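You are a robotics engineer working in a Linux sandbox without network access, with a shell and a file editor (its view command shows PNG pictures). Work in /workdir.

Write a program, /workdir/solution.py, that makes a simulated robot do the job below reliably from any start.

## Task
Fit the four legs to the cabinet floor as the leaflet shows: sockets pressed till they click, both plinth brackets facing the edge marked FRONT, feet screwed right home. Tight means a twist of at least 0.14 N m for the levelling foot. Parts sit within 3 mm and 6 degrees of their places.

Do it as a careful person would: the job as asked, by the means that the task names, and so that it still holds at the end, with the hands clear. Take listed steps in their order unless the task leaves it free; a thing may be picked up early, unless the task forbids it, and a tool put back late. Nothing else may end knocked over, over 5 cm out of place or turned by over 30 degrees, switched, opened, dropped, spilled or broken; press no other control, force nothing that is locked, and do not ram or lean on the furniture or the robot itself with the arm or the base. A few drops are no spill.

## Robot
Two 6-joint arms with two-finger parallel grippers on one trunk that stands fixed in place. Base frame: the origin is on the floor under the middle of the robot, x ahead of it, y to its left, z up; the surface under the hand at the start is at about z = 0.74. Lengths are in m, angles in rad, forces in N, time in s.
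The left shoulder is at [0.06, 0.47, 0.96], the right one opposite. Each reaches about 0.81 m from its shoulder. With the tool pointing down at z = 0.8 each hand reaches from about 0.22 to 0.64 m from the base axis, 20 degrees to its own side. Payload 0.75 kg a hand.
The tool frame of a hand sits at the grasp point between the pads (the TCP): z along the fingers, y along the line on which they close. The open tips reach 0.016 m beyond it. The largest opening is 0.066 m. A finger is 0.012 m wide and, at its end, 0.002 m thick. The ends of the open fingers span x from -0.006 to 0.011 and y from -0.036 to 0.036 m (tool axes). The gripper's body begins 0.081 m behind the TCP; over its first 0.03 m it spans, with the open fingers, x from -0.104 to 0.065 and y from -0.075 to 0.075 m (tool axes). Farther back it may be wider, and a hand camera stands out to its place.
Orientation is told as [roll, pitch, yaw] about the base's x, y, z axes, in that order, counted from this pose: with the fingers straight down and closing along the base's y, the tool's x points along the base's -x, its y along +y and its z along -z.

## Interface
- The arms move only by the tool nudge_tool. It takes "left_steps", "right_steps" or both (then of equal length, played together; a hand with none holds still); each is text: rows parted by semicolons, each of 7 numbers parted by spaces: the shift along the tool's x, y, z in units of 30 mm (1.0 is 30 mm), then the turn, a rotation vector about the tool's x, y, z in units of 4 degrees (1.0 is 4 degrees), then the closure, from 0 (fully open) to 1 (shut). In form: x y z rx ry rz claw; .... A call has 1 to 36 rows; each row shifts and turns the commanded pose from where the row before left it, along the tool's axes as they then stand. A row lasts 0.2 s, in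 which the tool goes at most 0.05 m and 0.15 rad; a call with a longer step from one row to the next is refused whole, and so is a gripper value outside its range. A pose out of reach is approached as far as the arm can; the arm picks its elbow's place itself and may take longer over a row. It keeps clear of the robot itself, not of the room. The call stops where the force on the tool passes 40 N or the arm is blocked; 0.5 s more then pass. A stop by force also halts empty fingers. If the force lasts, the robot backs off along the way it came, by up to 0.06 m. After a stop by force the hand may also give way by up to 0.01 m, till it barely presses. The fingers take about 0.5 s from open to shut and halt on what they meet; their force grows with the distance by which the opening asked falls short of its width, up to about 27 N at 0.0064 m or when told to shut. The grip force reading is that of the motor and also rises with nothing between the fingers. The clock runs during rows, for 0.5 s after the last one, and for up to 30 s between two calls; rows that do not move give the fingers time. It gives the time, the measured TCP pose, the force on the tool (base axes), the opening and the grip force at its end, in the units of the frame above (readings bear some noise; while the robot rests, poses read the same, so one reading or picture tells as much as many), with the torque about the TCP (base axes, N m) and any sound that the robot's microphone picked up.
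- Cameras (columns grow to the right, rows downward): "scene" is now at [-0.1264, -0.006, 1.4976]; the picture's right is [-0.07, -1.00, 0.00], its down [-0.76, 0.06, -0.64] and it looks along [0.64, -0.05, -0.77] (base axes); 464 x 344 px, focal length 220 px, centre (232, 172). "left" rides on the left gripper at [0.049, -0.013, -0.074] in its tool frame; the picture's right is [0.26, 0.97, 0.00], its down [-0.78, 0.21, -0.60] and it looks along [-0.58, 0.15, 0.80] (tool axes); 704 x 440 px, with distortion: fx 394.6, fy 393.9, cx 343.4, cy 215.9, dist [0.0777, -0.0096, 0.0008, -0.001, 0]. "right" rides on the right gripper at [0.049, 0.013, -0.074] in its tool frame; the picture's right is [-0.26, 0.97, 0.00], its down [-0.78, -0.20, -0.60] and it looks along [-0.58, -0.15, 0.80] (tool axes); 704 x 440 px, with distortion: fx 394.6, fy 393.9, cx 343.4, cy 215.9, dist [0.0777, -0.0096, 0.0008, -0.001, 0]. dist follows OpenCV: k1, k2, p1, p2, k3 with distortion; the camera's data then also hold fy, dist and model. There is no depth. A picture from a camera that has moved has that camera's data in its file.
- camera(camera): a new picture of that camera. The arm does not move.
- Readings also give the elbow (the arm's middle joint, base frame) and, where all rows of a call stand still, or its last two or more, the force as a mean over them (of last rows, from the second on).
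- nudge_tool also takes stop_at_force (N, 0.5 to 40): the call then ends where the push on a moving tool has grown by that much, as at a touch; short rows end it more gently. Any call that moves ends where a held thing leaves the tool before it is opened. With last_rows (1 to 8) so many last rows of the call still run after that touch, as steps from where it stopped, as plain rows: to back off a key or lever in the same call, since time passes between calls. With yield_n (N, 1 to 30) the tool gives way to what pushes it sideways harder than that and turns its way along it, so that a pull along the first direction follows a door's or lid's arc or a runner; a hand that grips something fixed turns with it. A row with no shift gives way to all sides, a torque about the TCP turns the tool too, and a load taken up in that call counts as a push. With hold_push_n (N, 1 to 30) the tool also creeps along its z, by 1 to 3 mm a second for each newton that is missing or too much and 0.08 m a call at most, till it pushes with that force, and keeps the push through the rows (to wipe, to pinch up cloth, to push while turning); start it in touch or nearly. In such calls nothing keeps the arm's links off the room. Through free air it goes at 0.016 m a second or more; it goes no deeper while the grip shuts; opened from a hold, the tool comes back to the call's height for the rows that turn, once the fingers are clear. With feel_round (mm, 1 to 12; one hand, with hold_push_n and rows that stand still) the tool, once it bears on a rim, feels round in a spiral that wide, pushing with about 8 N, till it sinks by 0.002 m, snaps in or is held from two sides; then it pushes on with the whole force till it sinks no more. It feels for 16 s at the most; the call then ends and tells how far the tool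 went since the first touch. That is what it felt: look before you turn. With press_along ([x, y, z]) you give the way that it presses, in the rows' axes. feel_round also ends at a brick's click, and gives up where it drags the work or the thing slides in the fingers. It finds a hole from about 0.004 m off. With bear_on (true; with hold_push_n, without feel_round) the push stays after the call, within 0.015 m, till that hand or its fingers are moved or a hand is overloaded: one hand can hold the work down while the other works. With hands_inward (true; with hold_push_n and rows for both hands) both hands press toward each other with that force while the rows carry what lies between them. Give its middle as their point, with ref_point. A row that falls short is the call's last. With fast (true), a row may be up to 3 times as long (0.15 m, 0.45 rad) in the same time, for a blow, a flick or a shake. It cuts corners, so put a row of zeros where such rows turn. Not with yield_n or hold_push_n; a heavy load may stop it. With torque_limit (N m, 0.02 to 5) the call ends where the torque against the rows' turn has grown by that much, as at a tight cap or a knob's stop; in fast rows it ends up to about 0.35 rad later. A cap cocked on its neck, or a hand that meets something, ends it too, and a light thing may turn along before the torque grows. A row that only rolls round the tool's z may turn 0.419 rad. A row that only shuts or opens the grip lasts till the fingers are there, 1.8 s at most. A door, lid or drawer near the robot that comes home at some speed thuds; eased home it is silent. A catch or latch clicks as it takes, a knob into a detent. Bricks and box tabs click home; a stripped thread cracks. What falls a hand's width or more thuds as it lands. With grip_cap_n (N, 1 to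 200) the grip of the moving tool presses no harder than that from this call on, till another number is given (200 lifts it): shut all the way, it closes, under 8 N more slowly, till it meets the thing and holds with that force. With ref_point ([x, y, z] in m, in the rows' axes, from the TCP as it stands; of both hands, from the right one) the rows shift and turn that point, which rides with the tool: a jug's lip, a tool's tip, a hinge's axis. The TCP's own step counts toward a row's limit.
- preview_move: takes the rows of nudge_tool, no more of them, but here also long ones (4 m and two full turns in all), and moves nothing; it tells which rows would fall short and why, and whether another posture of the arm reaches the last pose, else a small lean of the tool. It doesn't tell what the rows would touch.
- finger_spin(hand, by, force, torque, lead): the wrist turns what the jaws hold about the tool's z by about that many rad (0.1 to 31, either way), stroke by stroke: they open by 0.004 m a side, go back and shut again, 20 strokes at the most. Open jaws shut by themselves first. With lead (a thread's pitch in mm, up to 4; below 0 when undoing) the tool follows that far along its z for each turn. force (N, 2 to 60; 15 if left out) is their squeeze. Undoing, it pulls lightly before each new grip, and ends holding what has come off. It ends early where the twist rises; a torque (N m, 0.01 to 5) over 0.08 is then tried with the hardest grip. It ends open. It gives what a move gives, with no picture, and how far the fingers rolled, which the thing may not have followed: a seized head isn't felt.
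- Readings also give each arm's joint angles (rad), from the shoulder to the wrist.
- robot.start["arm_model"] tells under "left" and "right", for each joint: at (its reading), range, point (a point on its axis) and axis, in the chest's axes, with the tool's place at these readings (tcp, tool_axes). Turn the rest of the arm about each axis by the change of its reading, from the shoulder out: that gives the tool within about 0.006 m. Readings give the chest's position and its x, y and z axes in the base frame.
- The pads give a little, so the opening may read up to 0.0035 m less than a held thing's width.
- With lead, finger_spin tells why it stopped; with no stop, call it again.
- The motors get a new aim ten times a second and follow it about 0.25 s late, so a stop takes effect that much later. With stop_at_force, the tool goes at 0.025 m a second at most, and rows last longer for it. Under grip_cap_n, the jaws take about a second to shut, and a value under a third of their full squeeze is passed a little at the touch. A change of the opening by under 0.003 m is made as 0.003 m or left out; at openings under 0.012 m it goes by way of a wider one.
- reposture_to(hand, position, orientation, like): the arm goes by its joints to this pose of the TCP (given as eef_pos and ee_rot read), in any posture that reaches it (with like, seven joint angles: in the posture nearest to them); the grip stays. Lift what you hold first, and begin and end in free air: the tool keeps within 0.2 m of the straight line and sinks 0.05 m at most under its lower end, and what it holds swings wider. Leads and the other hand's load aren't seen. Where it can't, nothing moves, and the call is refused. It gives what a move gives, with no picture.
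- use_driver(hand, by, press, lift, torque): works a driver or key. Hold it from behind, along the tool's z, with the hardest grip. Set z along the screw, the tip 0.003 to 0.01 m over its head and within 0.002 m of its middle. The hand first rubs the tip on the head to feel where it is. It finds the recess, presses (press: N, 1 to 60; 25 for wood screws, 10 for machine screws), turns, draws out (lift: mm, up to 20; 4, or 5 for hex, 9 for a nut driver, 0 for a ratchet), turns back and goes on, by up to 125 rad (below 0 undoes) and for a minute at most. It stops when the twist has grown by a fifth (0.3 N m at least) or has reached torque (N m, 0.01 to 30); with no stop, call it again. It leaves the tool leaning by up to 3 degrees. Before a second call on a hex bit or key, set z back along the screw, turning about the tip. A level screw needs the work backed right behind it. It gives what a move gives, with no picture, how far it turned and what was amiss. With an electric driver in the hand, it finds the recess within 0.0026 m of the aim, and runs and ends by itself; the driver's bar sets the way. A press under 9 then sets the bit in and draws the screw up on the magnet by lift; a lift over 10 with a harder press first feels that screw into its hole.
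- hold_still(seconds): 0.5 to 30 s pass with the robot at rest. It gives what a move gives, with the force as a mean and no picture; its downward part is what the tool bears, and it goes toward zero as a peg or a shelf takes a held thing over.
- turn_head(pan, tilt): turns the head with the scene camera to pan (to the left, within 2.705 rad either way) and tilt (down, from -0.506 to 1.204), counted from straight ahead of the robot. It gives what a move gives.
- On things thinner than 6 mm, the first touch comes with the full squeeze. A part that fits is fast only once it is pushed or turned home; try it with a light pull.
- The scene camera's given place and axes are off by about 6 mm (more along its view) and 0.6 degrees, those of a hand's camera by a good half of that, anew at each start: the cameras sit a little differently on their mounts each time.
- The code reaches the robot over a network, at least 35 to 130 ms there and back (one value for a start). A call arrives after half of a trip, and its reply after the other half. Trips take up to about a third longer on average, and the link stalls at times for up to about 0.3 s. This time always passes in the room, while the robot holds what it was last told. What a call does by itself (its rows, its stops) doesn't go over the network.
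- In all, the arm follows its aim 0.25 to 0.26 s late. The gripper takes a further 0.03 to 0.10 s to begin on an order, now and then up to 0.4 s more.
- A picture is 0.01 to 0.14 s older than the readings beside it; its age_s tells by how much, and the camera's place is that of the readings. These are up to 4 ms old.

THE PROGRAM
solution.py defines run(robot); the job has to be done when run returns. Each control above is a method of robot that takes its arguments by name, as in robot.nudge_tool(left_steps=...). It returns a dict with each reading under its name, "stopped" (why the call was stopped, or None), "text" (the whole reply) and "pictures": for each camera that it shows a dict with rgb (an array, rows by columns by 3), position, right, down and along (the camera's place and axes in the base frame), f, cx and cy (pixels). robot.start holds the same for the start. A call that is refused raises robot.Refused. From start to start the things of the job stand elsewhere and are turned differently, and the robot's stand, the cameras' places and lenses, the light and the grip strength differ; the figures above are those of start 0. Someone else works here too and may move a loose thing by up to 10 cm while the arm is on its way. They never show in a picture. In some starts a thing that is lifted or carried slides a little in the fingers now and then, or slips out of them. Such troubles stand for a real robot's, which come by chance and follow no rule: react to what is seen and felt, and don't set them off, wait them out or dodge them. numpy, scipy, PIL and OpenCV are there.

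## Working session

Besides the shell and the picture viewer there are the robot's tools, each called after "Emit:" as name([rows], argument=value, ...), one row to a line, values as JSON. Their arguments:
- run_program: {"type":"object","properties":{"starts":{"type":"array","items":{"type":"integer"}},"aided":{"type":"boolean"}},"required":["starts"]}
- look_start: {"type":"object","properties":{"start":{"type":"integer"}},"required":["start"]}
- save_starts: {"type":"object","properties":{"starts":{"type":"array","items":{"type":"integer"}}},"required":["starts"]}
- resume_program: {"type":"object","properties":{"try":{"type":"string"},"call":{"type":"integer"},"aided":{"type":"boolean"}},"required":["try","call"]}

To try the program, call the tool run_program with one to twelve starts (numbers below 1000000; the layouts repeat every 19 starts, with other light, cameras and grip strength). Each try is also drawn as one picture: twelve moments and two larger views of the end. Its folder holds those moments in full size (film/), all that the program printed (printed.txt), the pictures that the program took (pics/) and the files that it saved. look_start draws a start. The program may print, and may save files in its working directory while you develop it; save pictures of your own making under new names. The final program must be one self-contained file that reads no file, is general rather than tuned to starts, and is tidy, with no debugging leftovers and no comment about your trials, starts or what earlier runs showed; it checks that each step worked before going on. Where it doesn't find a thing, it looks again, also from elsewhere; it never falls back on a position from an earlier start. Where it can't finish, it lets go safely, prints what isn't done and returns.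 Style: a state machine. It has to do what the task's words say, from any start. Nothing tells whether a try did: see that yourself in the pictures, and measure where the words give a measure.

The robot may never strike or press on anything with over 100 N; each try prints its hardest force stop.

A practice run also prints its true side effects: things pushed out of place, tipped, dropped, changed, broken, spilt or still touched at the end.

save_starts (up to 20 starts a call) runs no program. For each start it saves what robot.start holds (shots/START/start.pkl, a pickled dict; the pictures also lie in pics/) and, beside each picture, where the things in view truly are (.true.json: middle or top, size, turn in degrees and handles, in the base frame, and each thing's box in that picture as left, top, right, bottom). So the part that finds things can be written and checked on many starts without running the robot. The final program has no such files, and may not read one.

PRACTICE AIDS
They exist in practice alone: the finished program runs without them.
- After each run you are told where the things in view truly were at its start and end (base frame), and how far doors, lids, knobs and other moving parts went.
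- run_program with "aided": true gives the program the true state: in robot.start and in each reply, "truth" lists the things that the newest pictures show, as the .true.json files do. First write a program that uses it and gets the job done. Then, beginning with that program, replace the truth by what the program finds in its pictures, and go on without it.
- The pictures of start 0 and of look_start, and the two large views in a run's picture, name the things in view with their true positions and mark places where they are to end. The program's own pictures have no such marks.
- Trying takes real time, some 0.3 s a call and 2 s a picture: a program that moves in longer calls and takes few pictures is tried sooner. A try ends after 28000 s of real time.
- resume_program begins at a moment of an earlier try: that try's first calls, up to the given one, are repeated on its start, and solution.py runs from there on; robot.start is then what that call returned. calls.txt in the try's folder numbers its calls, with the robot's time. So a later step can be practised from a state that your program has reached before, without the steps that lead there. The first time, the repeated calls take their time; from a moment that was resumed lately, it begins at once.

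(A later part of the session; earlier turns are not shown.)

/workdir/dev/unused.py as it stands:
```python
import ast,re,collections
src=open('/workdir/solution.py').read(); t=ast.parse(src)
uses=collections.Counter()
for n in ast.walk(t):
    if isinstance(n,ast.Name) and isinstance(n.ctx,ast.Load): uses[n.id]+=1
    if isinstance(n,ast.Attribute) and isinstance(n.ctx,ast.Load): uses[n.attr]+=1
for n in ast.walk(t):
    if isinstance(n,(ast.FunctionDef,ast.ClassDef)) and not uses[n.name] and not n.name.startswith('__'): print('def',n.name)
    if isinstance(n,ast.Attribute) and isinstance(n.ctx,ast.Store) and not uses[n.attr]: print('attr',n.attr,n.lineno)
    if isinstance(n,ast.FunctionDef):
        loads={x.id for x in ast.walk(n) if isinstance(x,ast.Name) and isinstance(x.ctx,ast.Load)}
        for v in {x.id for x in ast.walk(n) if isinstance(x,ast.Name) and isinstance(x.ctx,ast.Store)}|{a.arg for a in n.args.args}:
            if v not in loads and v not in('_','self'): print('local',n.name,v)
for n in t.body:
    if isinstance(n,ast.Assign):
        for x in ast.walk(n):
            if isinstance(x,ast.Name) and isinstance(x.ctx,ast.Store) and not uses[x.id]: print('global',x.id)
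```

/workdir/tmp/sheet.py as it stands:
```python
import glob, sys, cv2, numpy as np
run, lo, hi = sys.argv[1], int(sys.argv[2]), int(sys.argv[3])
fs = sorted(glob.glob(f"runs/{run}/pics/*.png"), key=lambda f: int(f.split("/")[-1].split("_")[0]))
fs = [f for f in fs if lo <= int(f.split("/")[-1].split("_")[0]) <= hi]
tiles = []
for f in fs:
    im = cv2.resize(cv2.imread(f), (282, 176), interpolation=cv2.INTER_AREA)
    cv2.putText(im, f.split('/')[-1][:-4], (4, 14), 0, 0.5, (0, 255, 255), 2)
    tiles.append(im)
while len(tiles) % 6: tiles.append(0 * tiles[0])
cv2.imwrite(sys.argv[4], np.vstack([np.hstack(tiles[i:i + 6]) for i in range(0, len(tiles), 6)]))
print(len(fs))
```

View /workdir/tmp/sheet149.png

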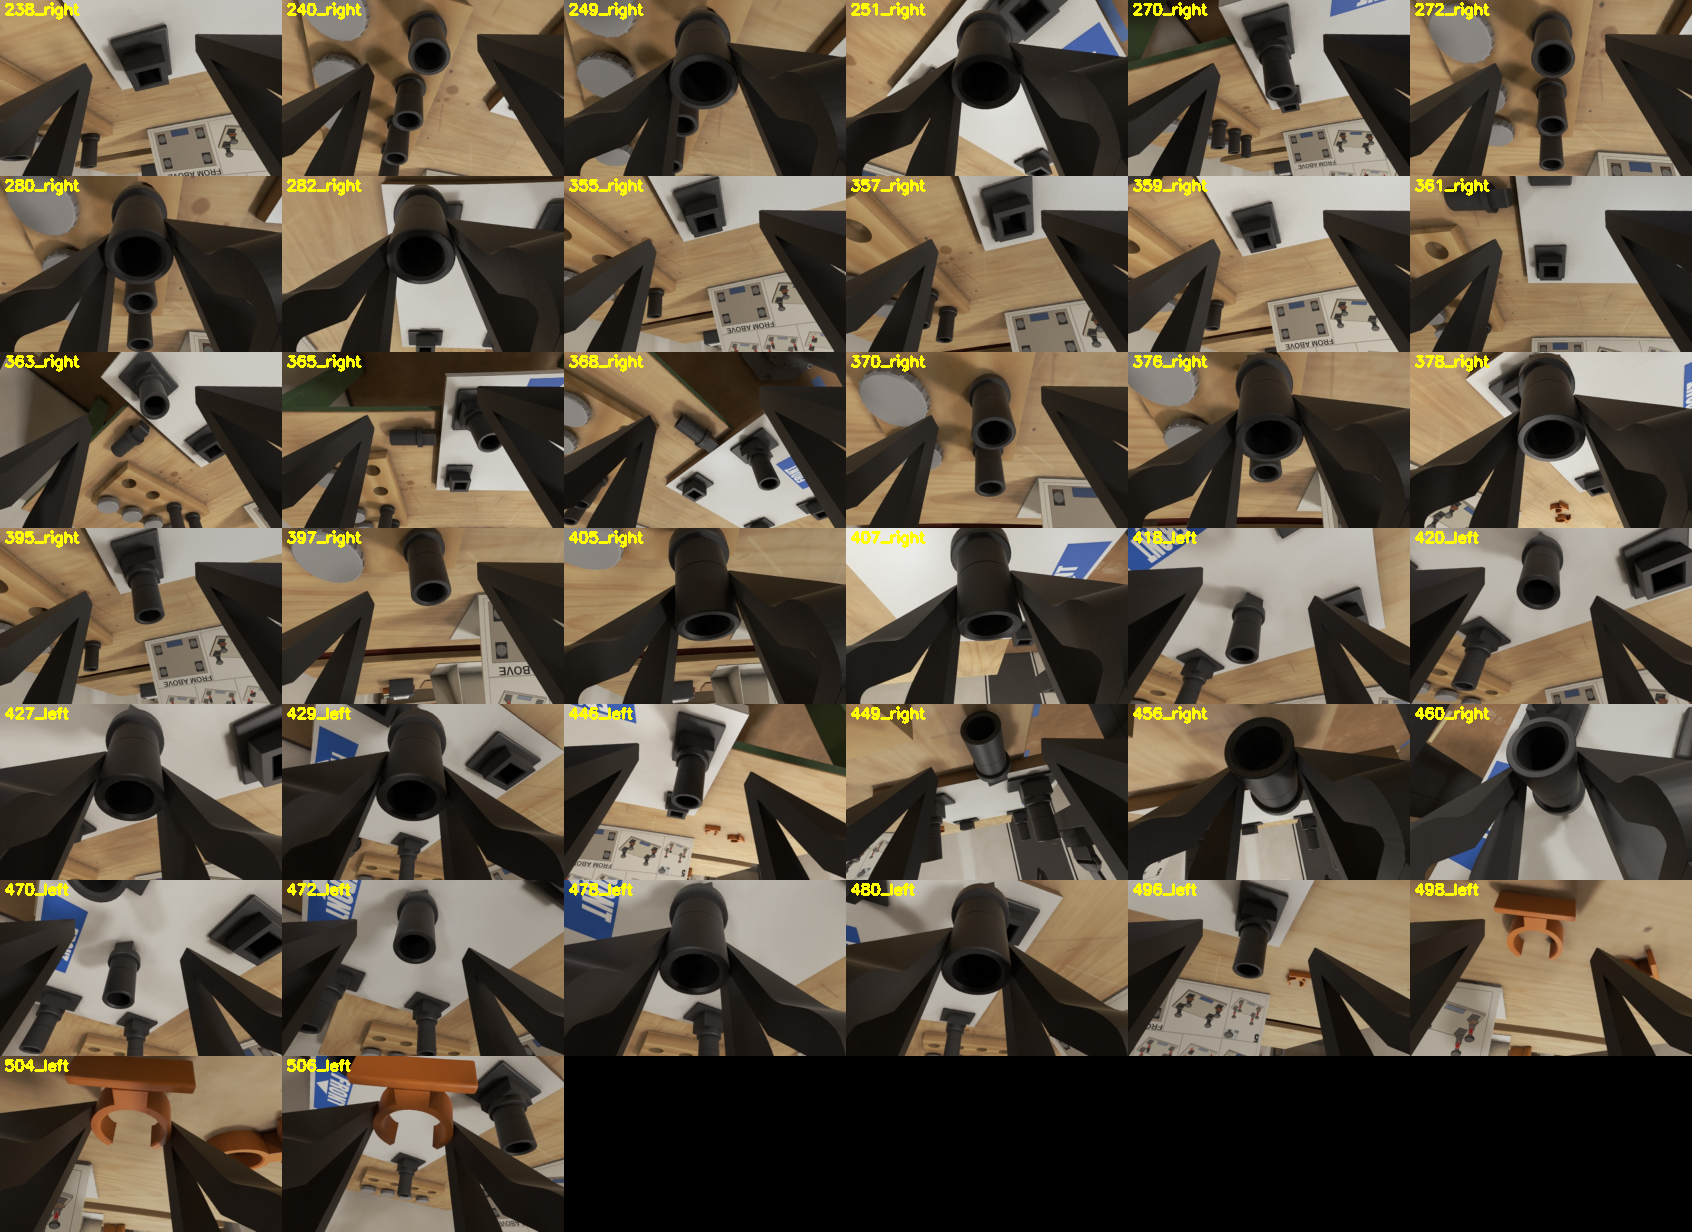

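```bash
cd /workdir && python3 tmp/sheet.py 060_start148 28 135 tmp/sheet148.png; python3 tmp/sheet.py 060_start157 28 215 tmp/sheet157.png; python3 tmp/sheet.py 060_start158 490 800 tmp/sheet158.png
echo "--- file checks"; cmp solution.py runs/060_start159/solution.py && echo "identical to the file that ran"
grep -n "^import\|^from" solution.py
grep -n -i "open(\|np.load\|imread\|imwrite\|pickle\|truth\|#dbg\|todo\|trial\|debug\|sleep" solution.py
grep -n "print(" solution.py; python3 dev/unused.py; awk 'length>120' solution.py | wc -l
```

```text
19
37
24
--- file checks
identical to the file that ran
7:import copy
9:import cv2
10:import numpy as np
11:from scipy.spatial import ConvexHull
12:from scipy.spatial.transform import Rotation
1687:        print("Setback:", what)
1952:                print("Stopping:", reason)
1956:        print("Not done: " + ", ".join(undone) if undone else "All four legs are fitted.")
0
```

View /workdir/tmp/sheet148.png

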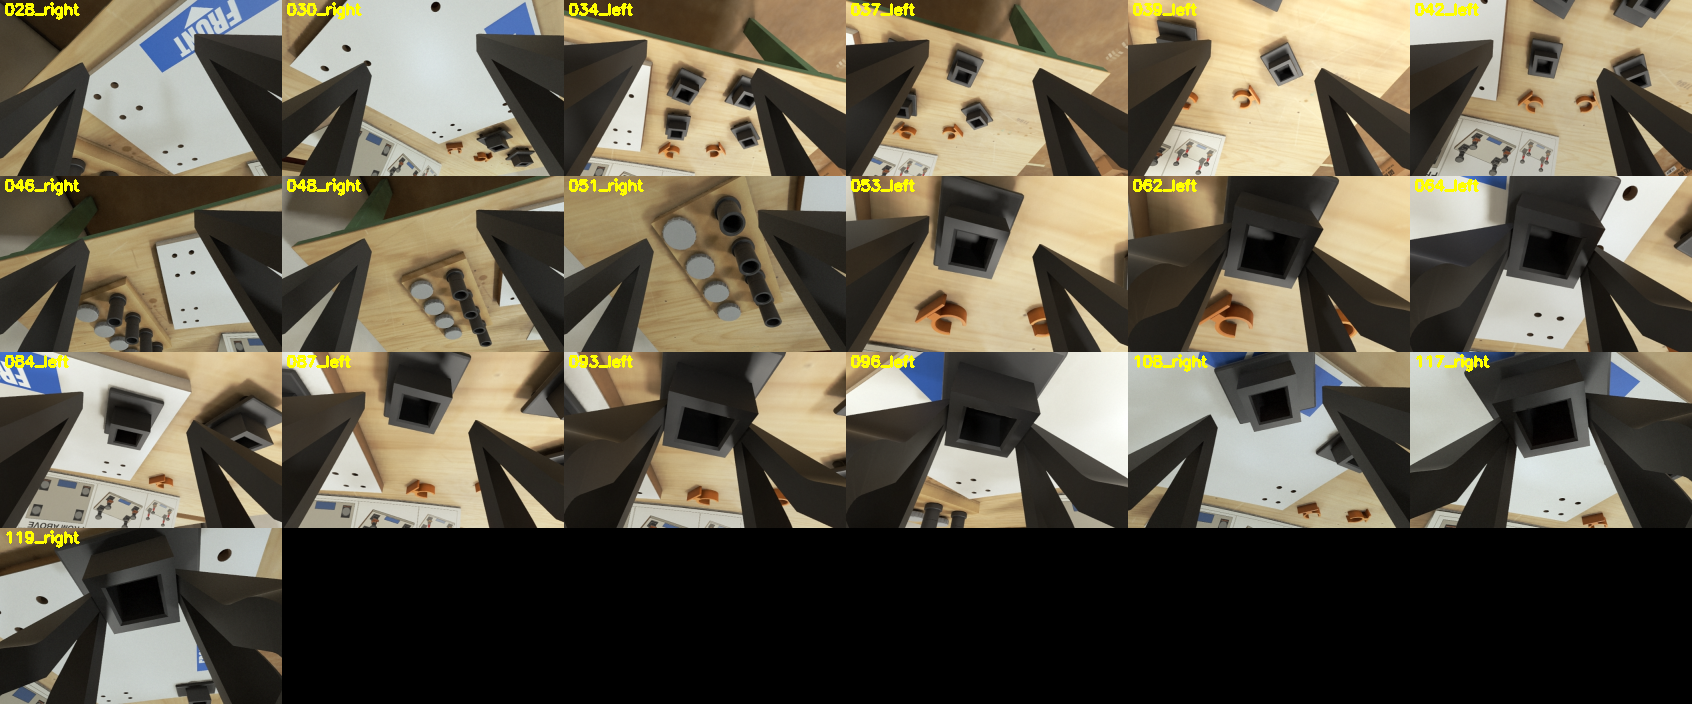

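View /workdir/tmp/sheet157.png

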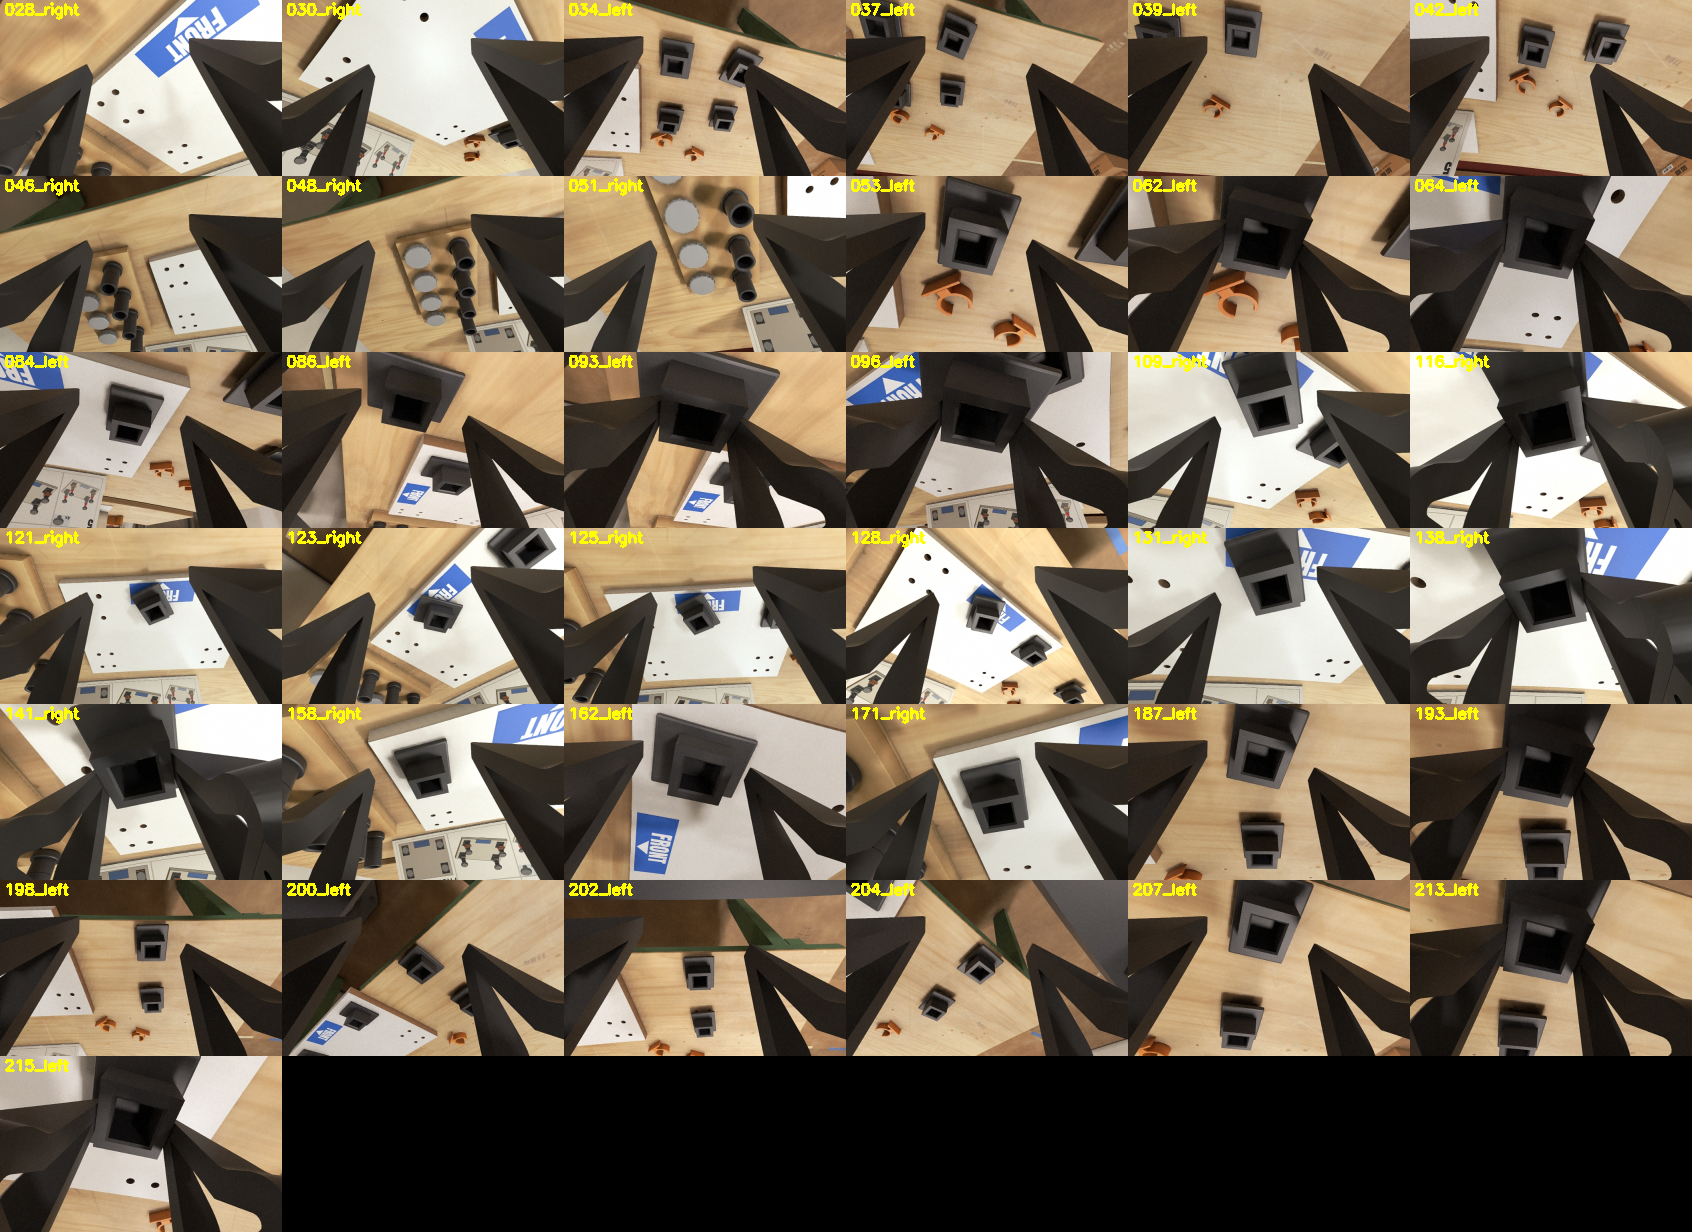

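View /workdir/tmp/sheet158.png

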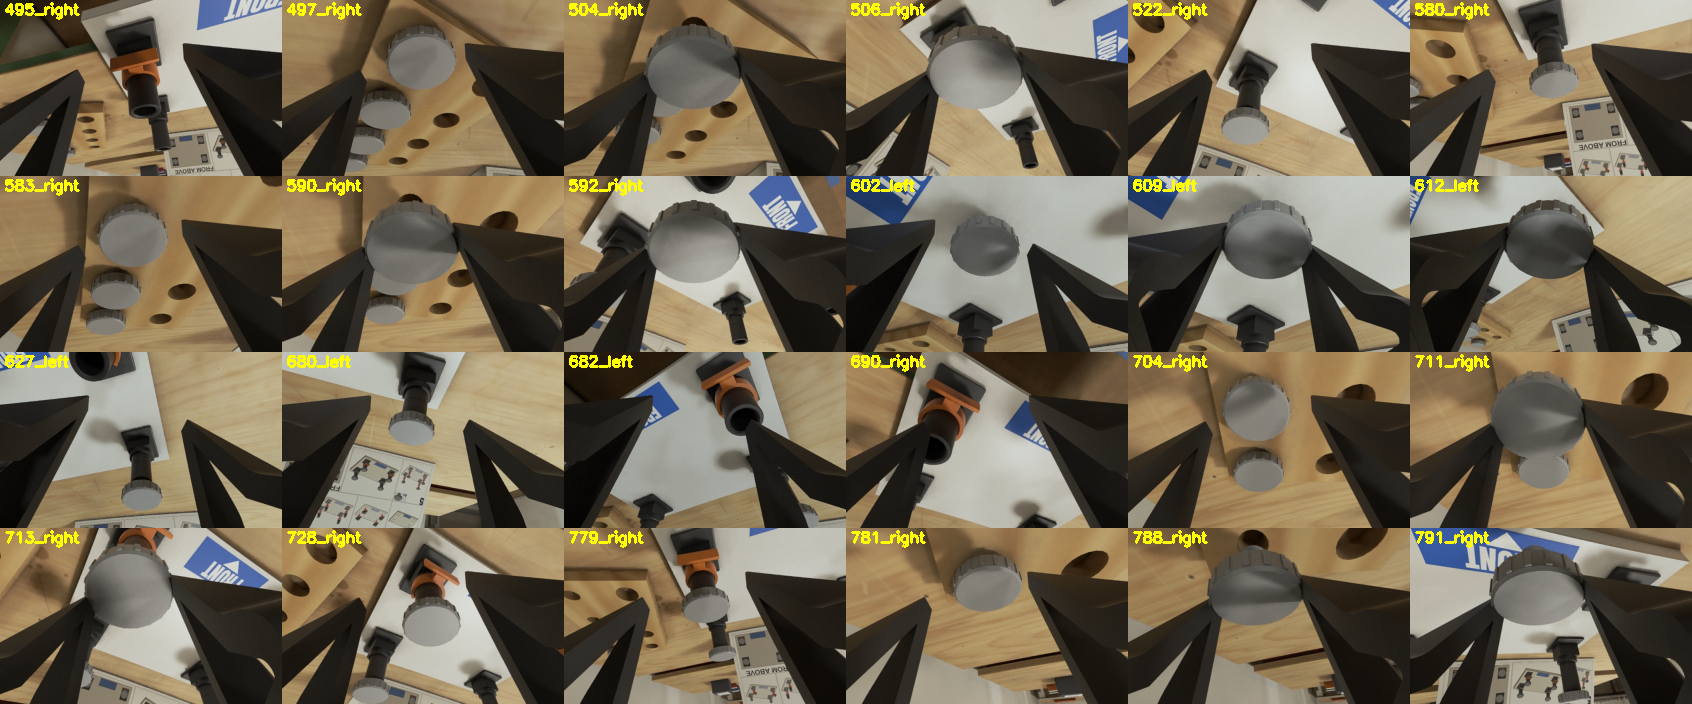

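```bash
cd /workdir && python3 tmp/sheet.py 060_start148 135 260 tmp/sheet148.png; python3 tmp/sheet.py 060_start158 792 905 tmp/sheet158.png; python3 -c "
import cv2,numpy as np
cv2.imwrite('tmp/sheet_both.png',np.vstack([cv2.imread('tmp/sheet148.png'),np.full((12,1692,3),255,np.uint8),cv2.imread('tmp/sheet158.png')]))"
```

```text
20
12
```

View /workdir/tmp/sheet_both.png

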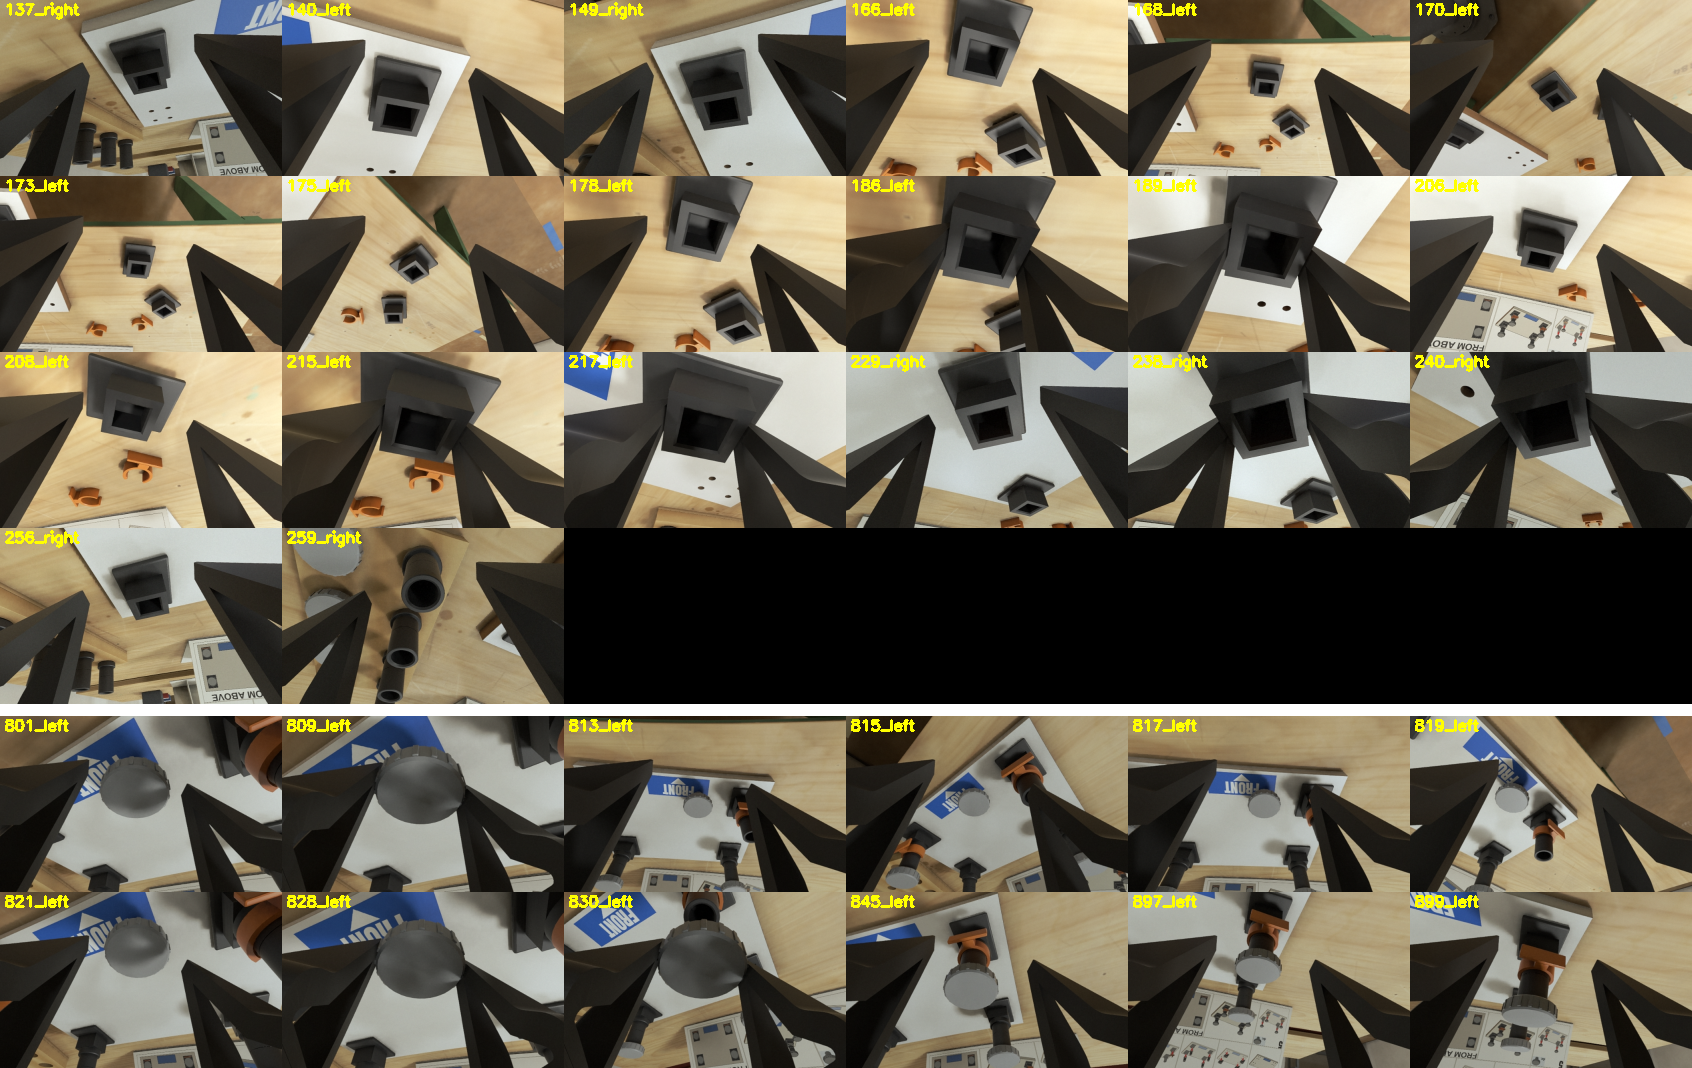

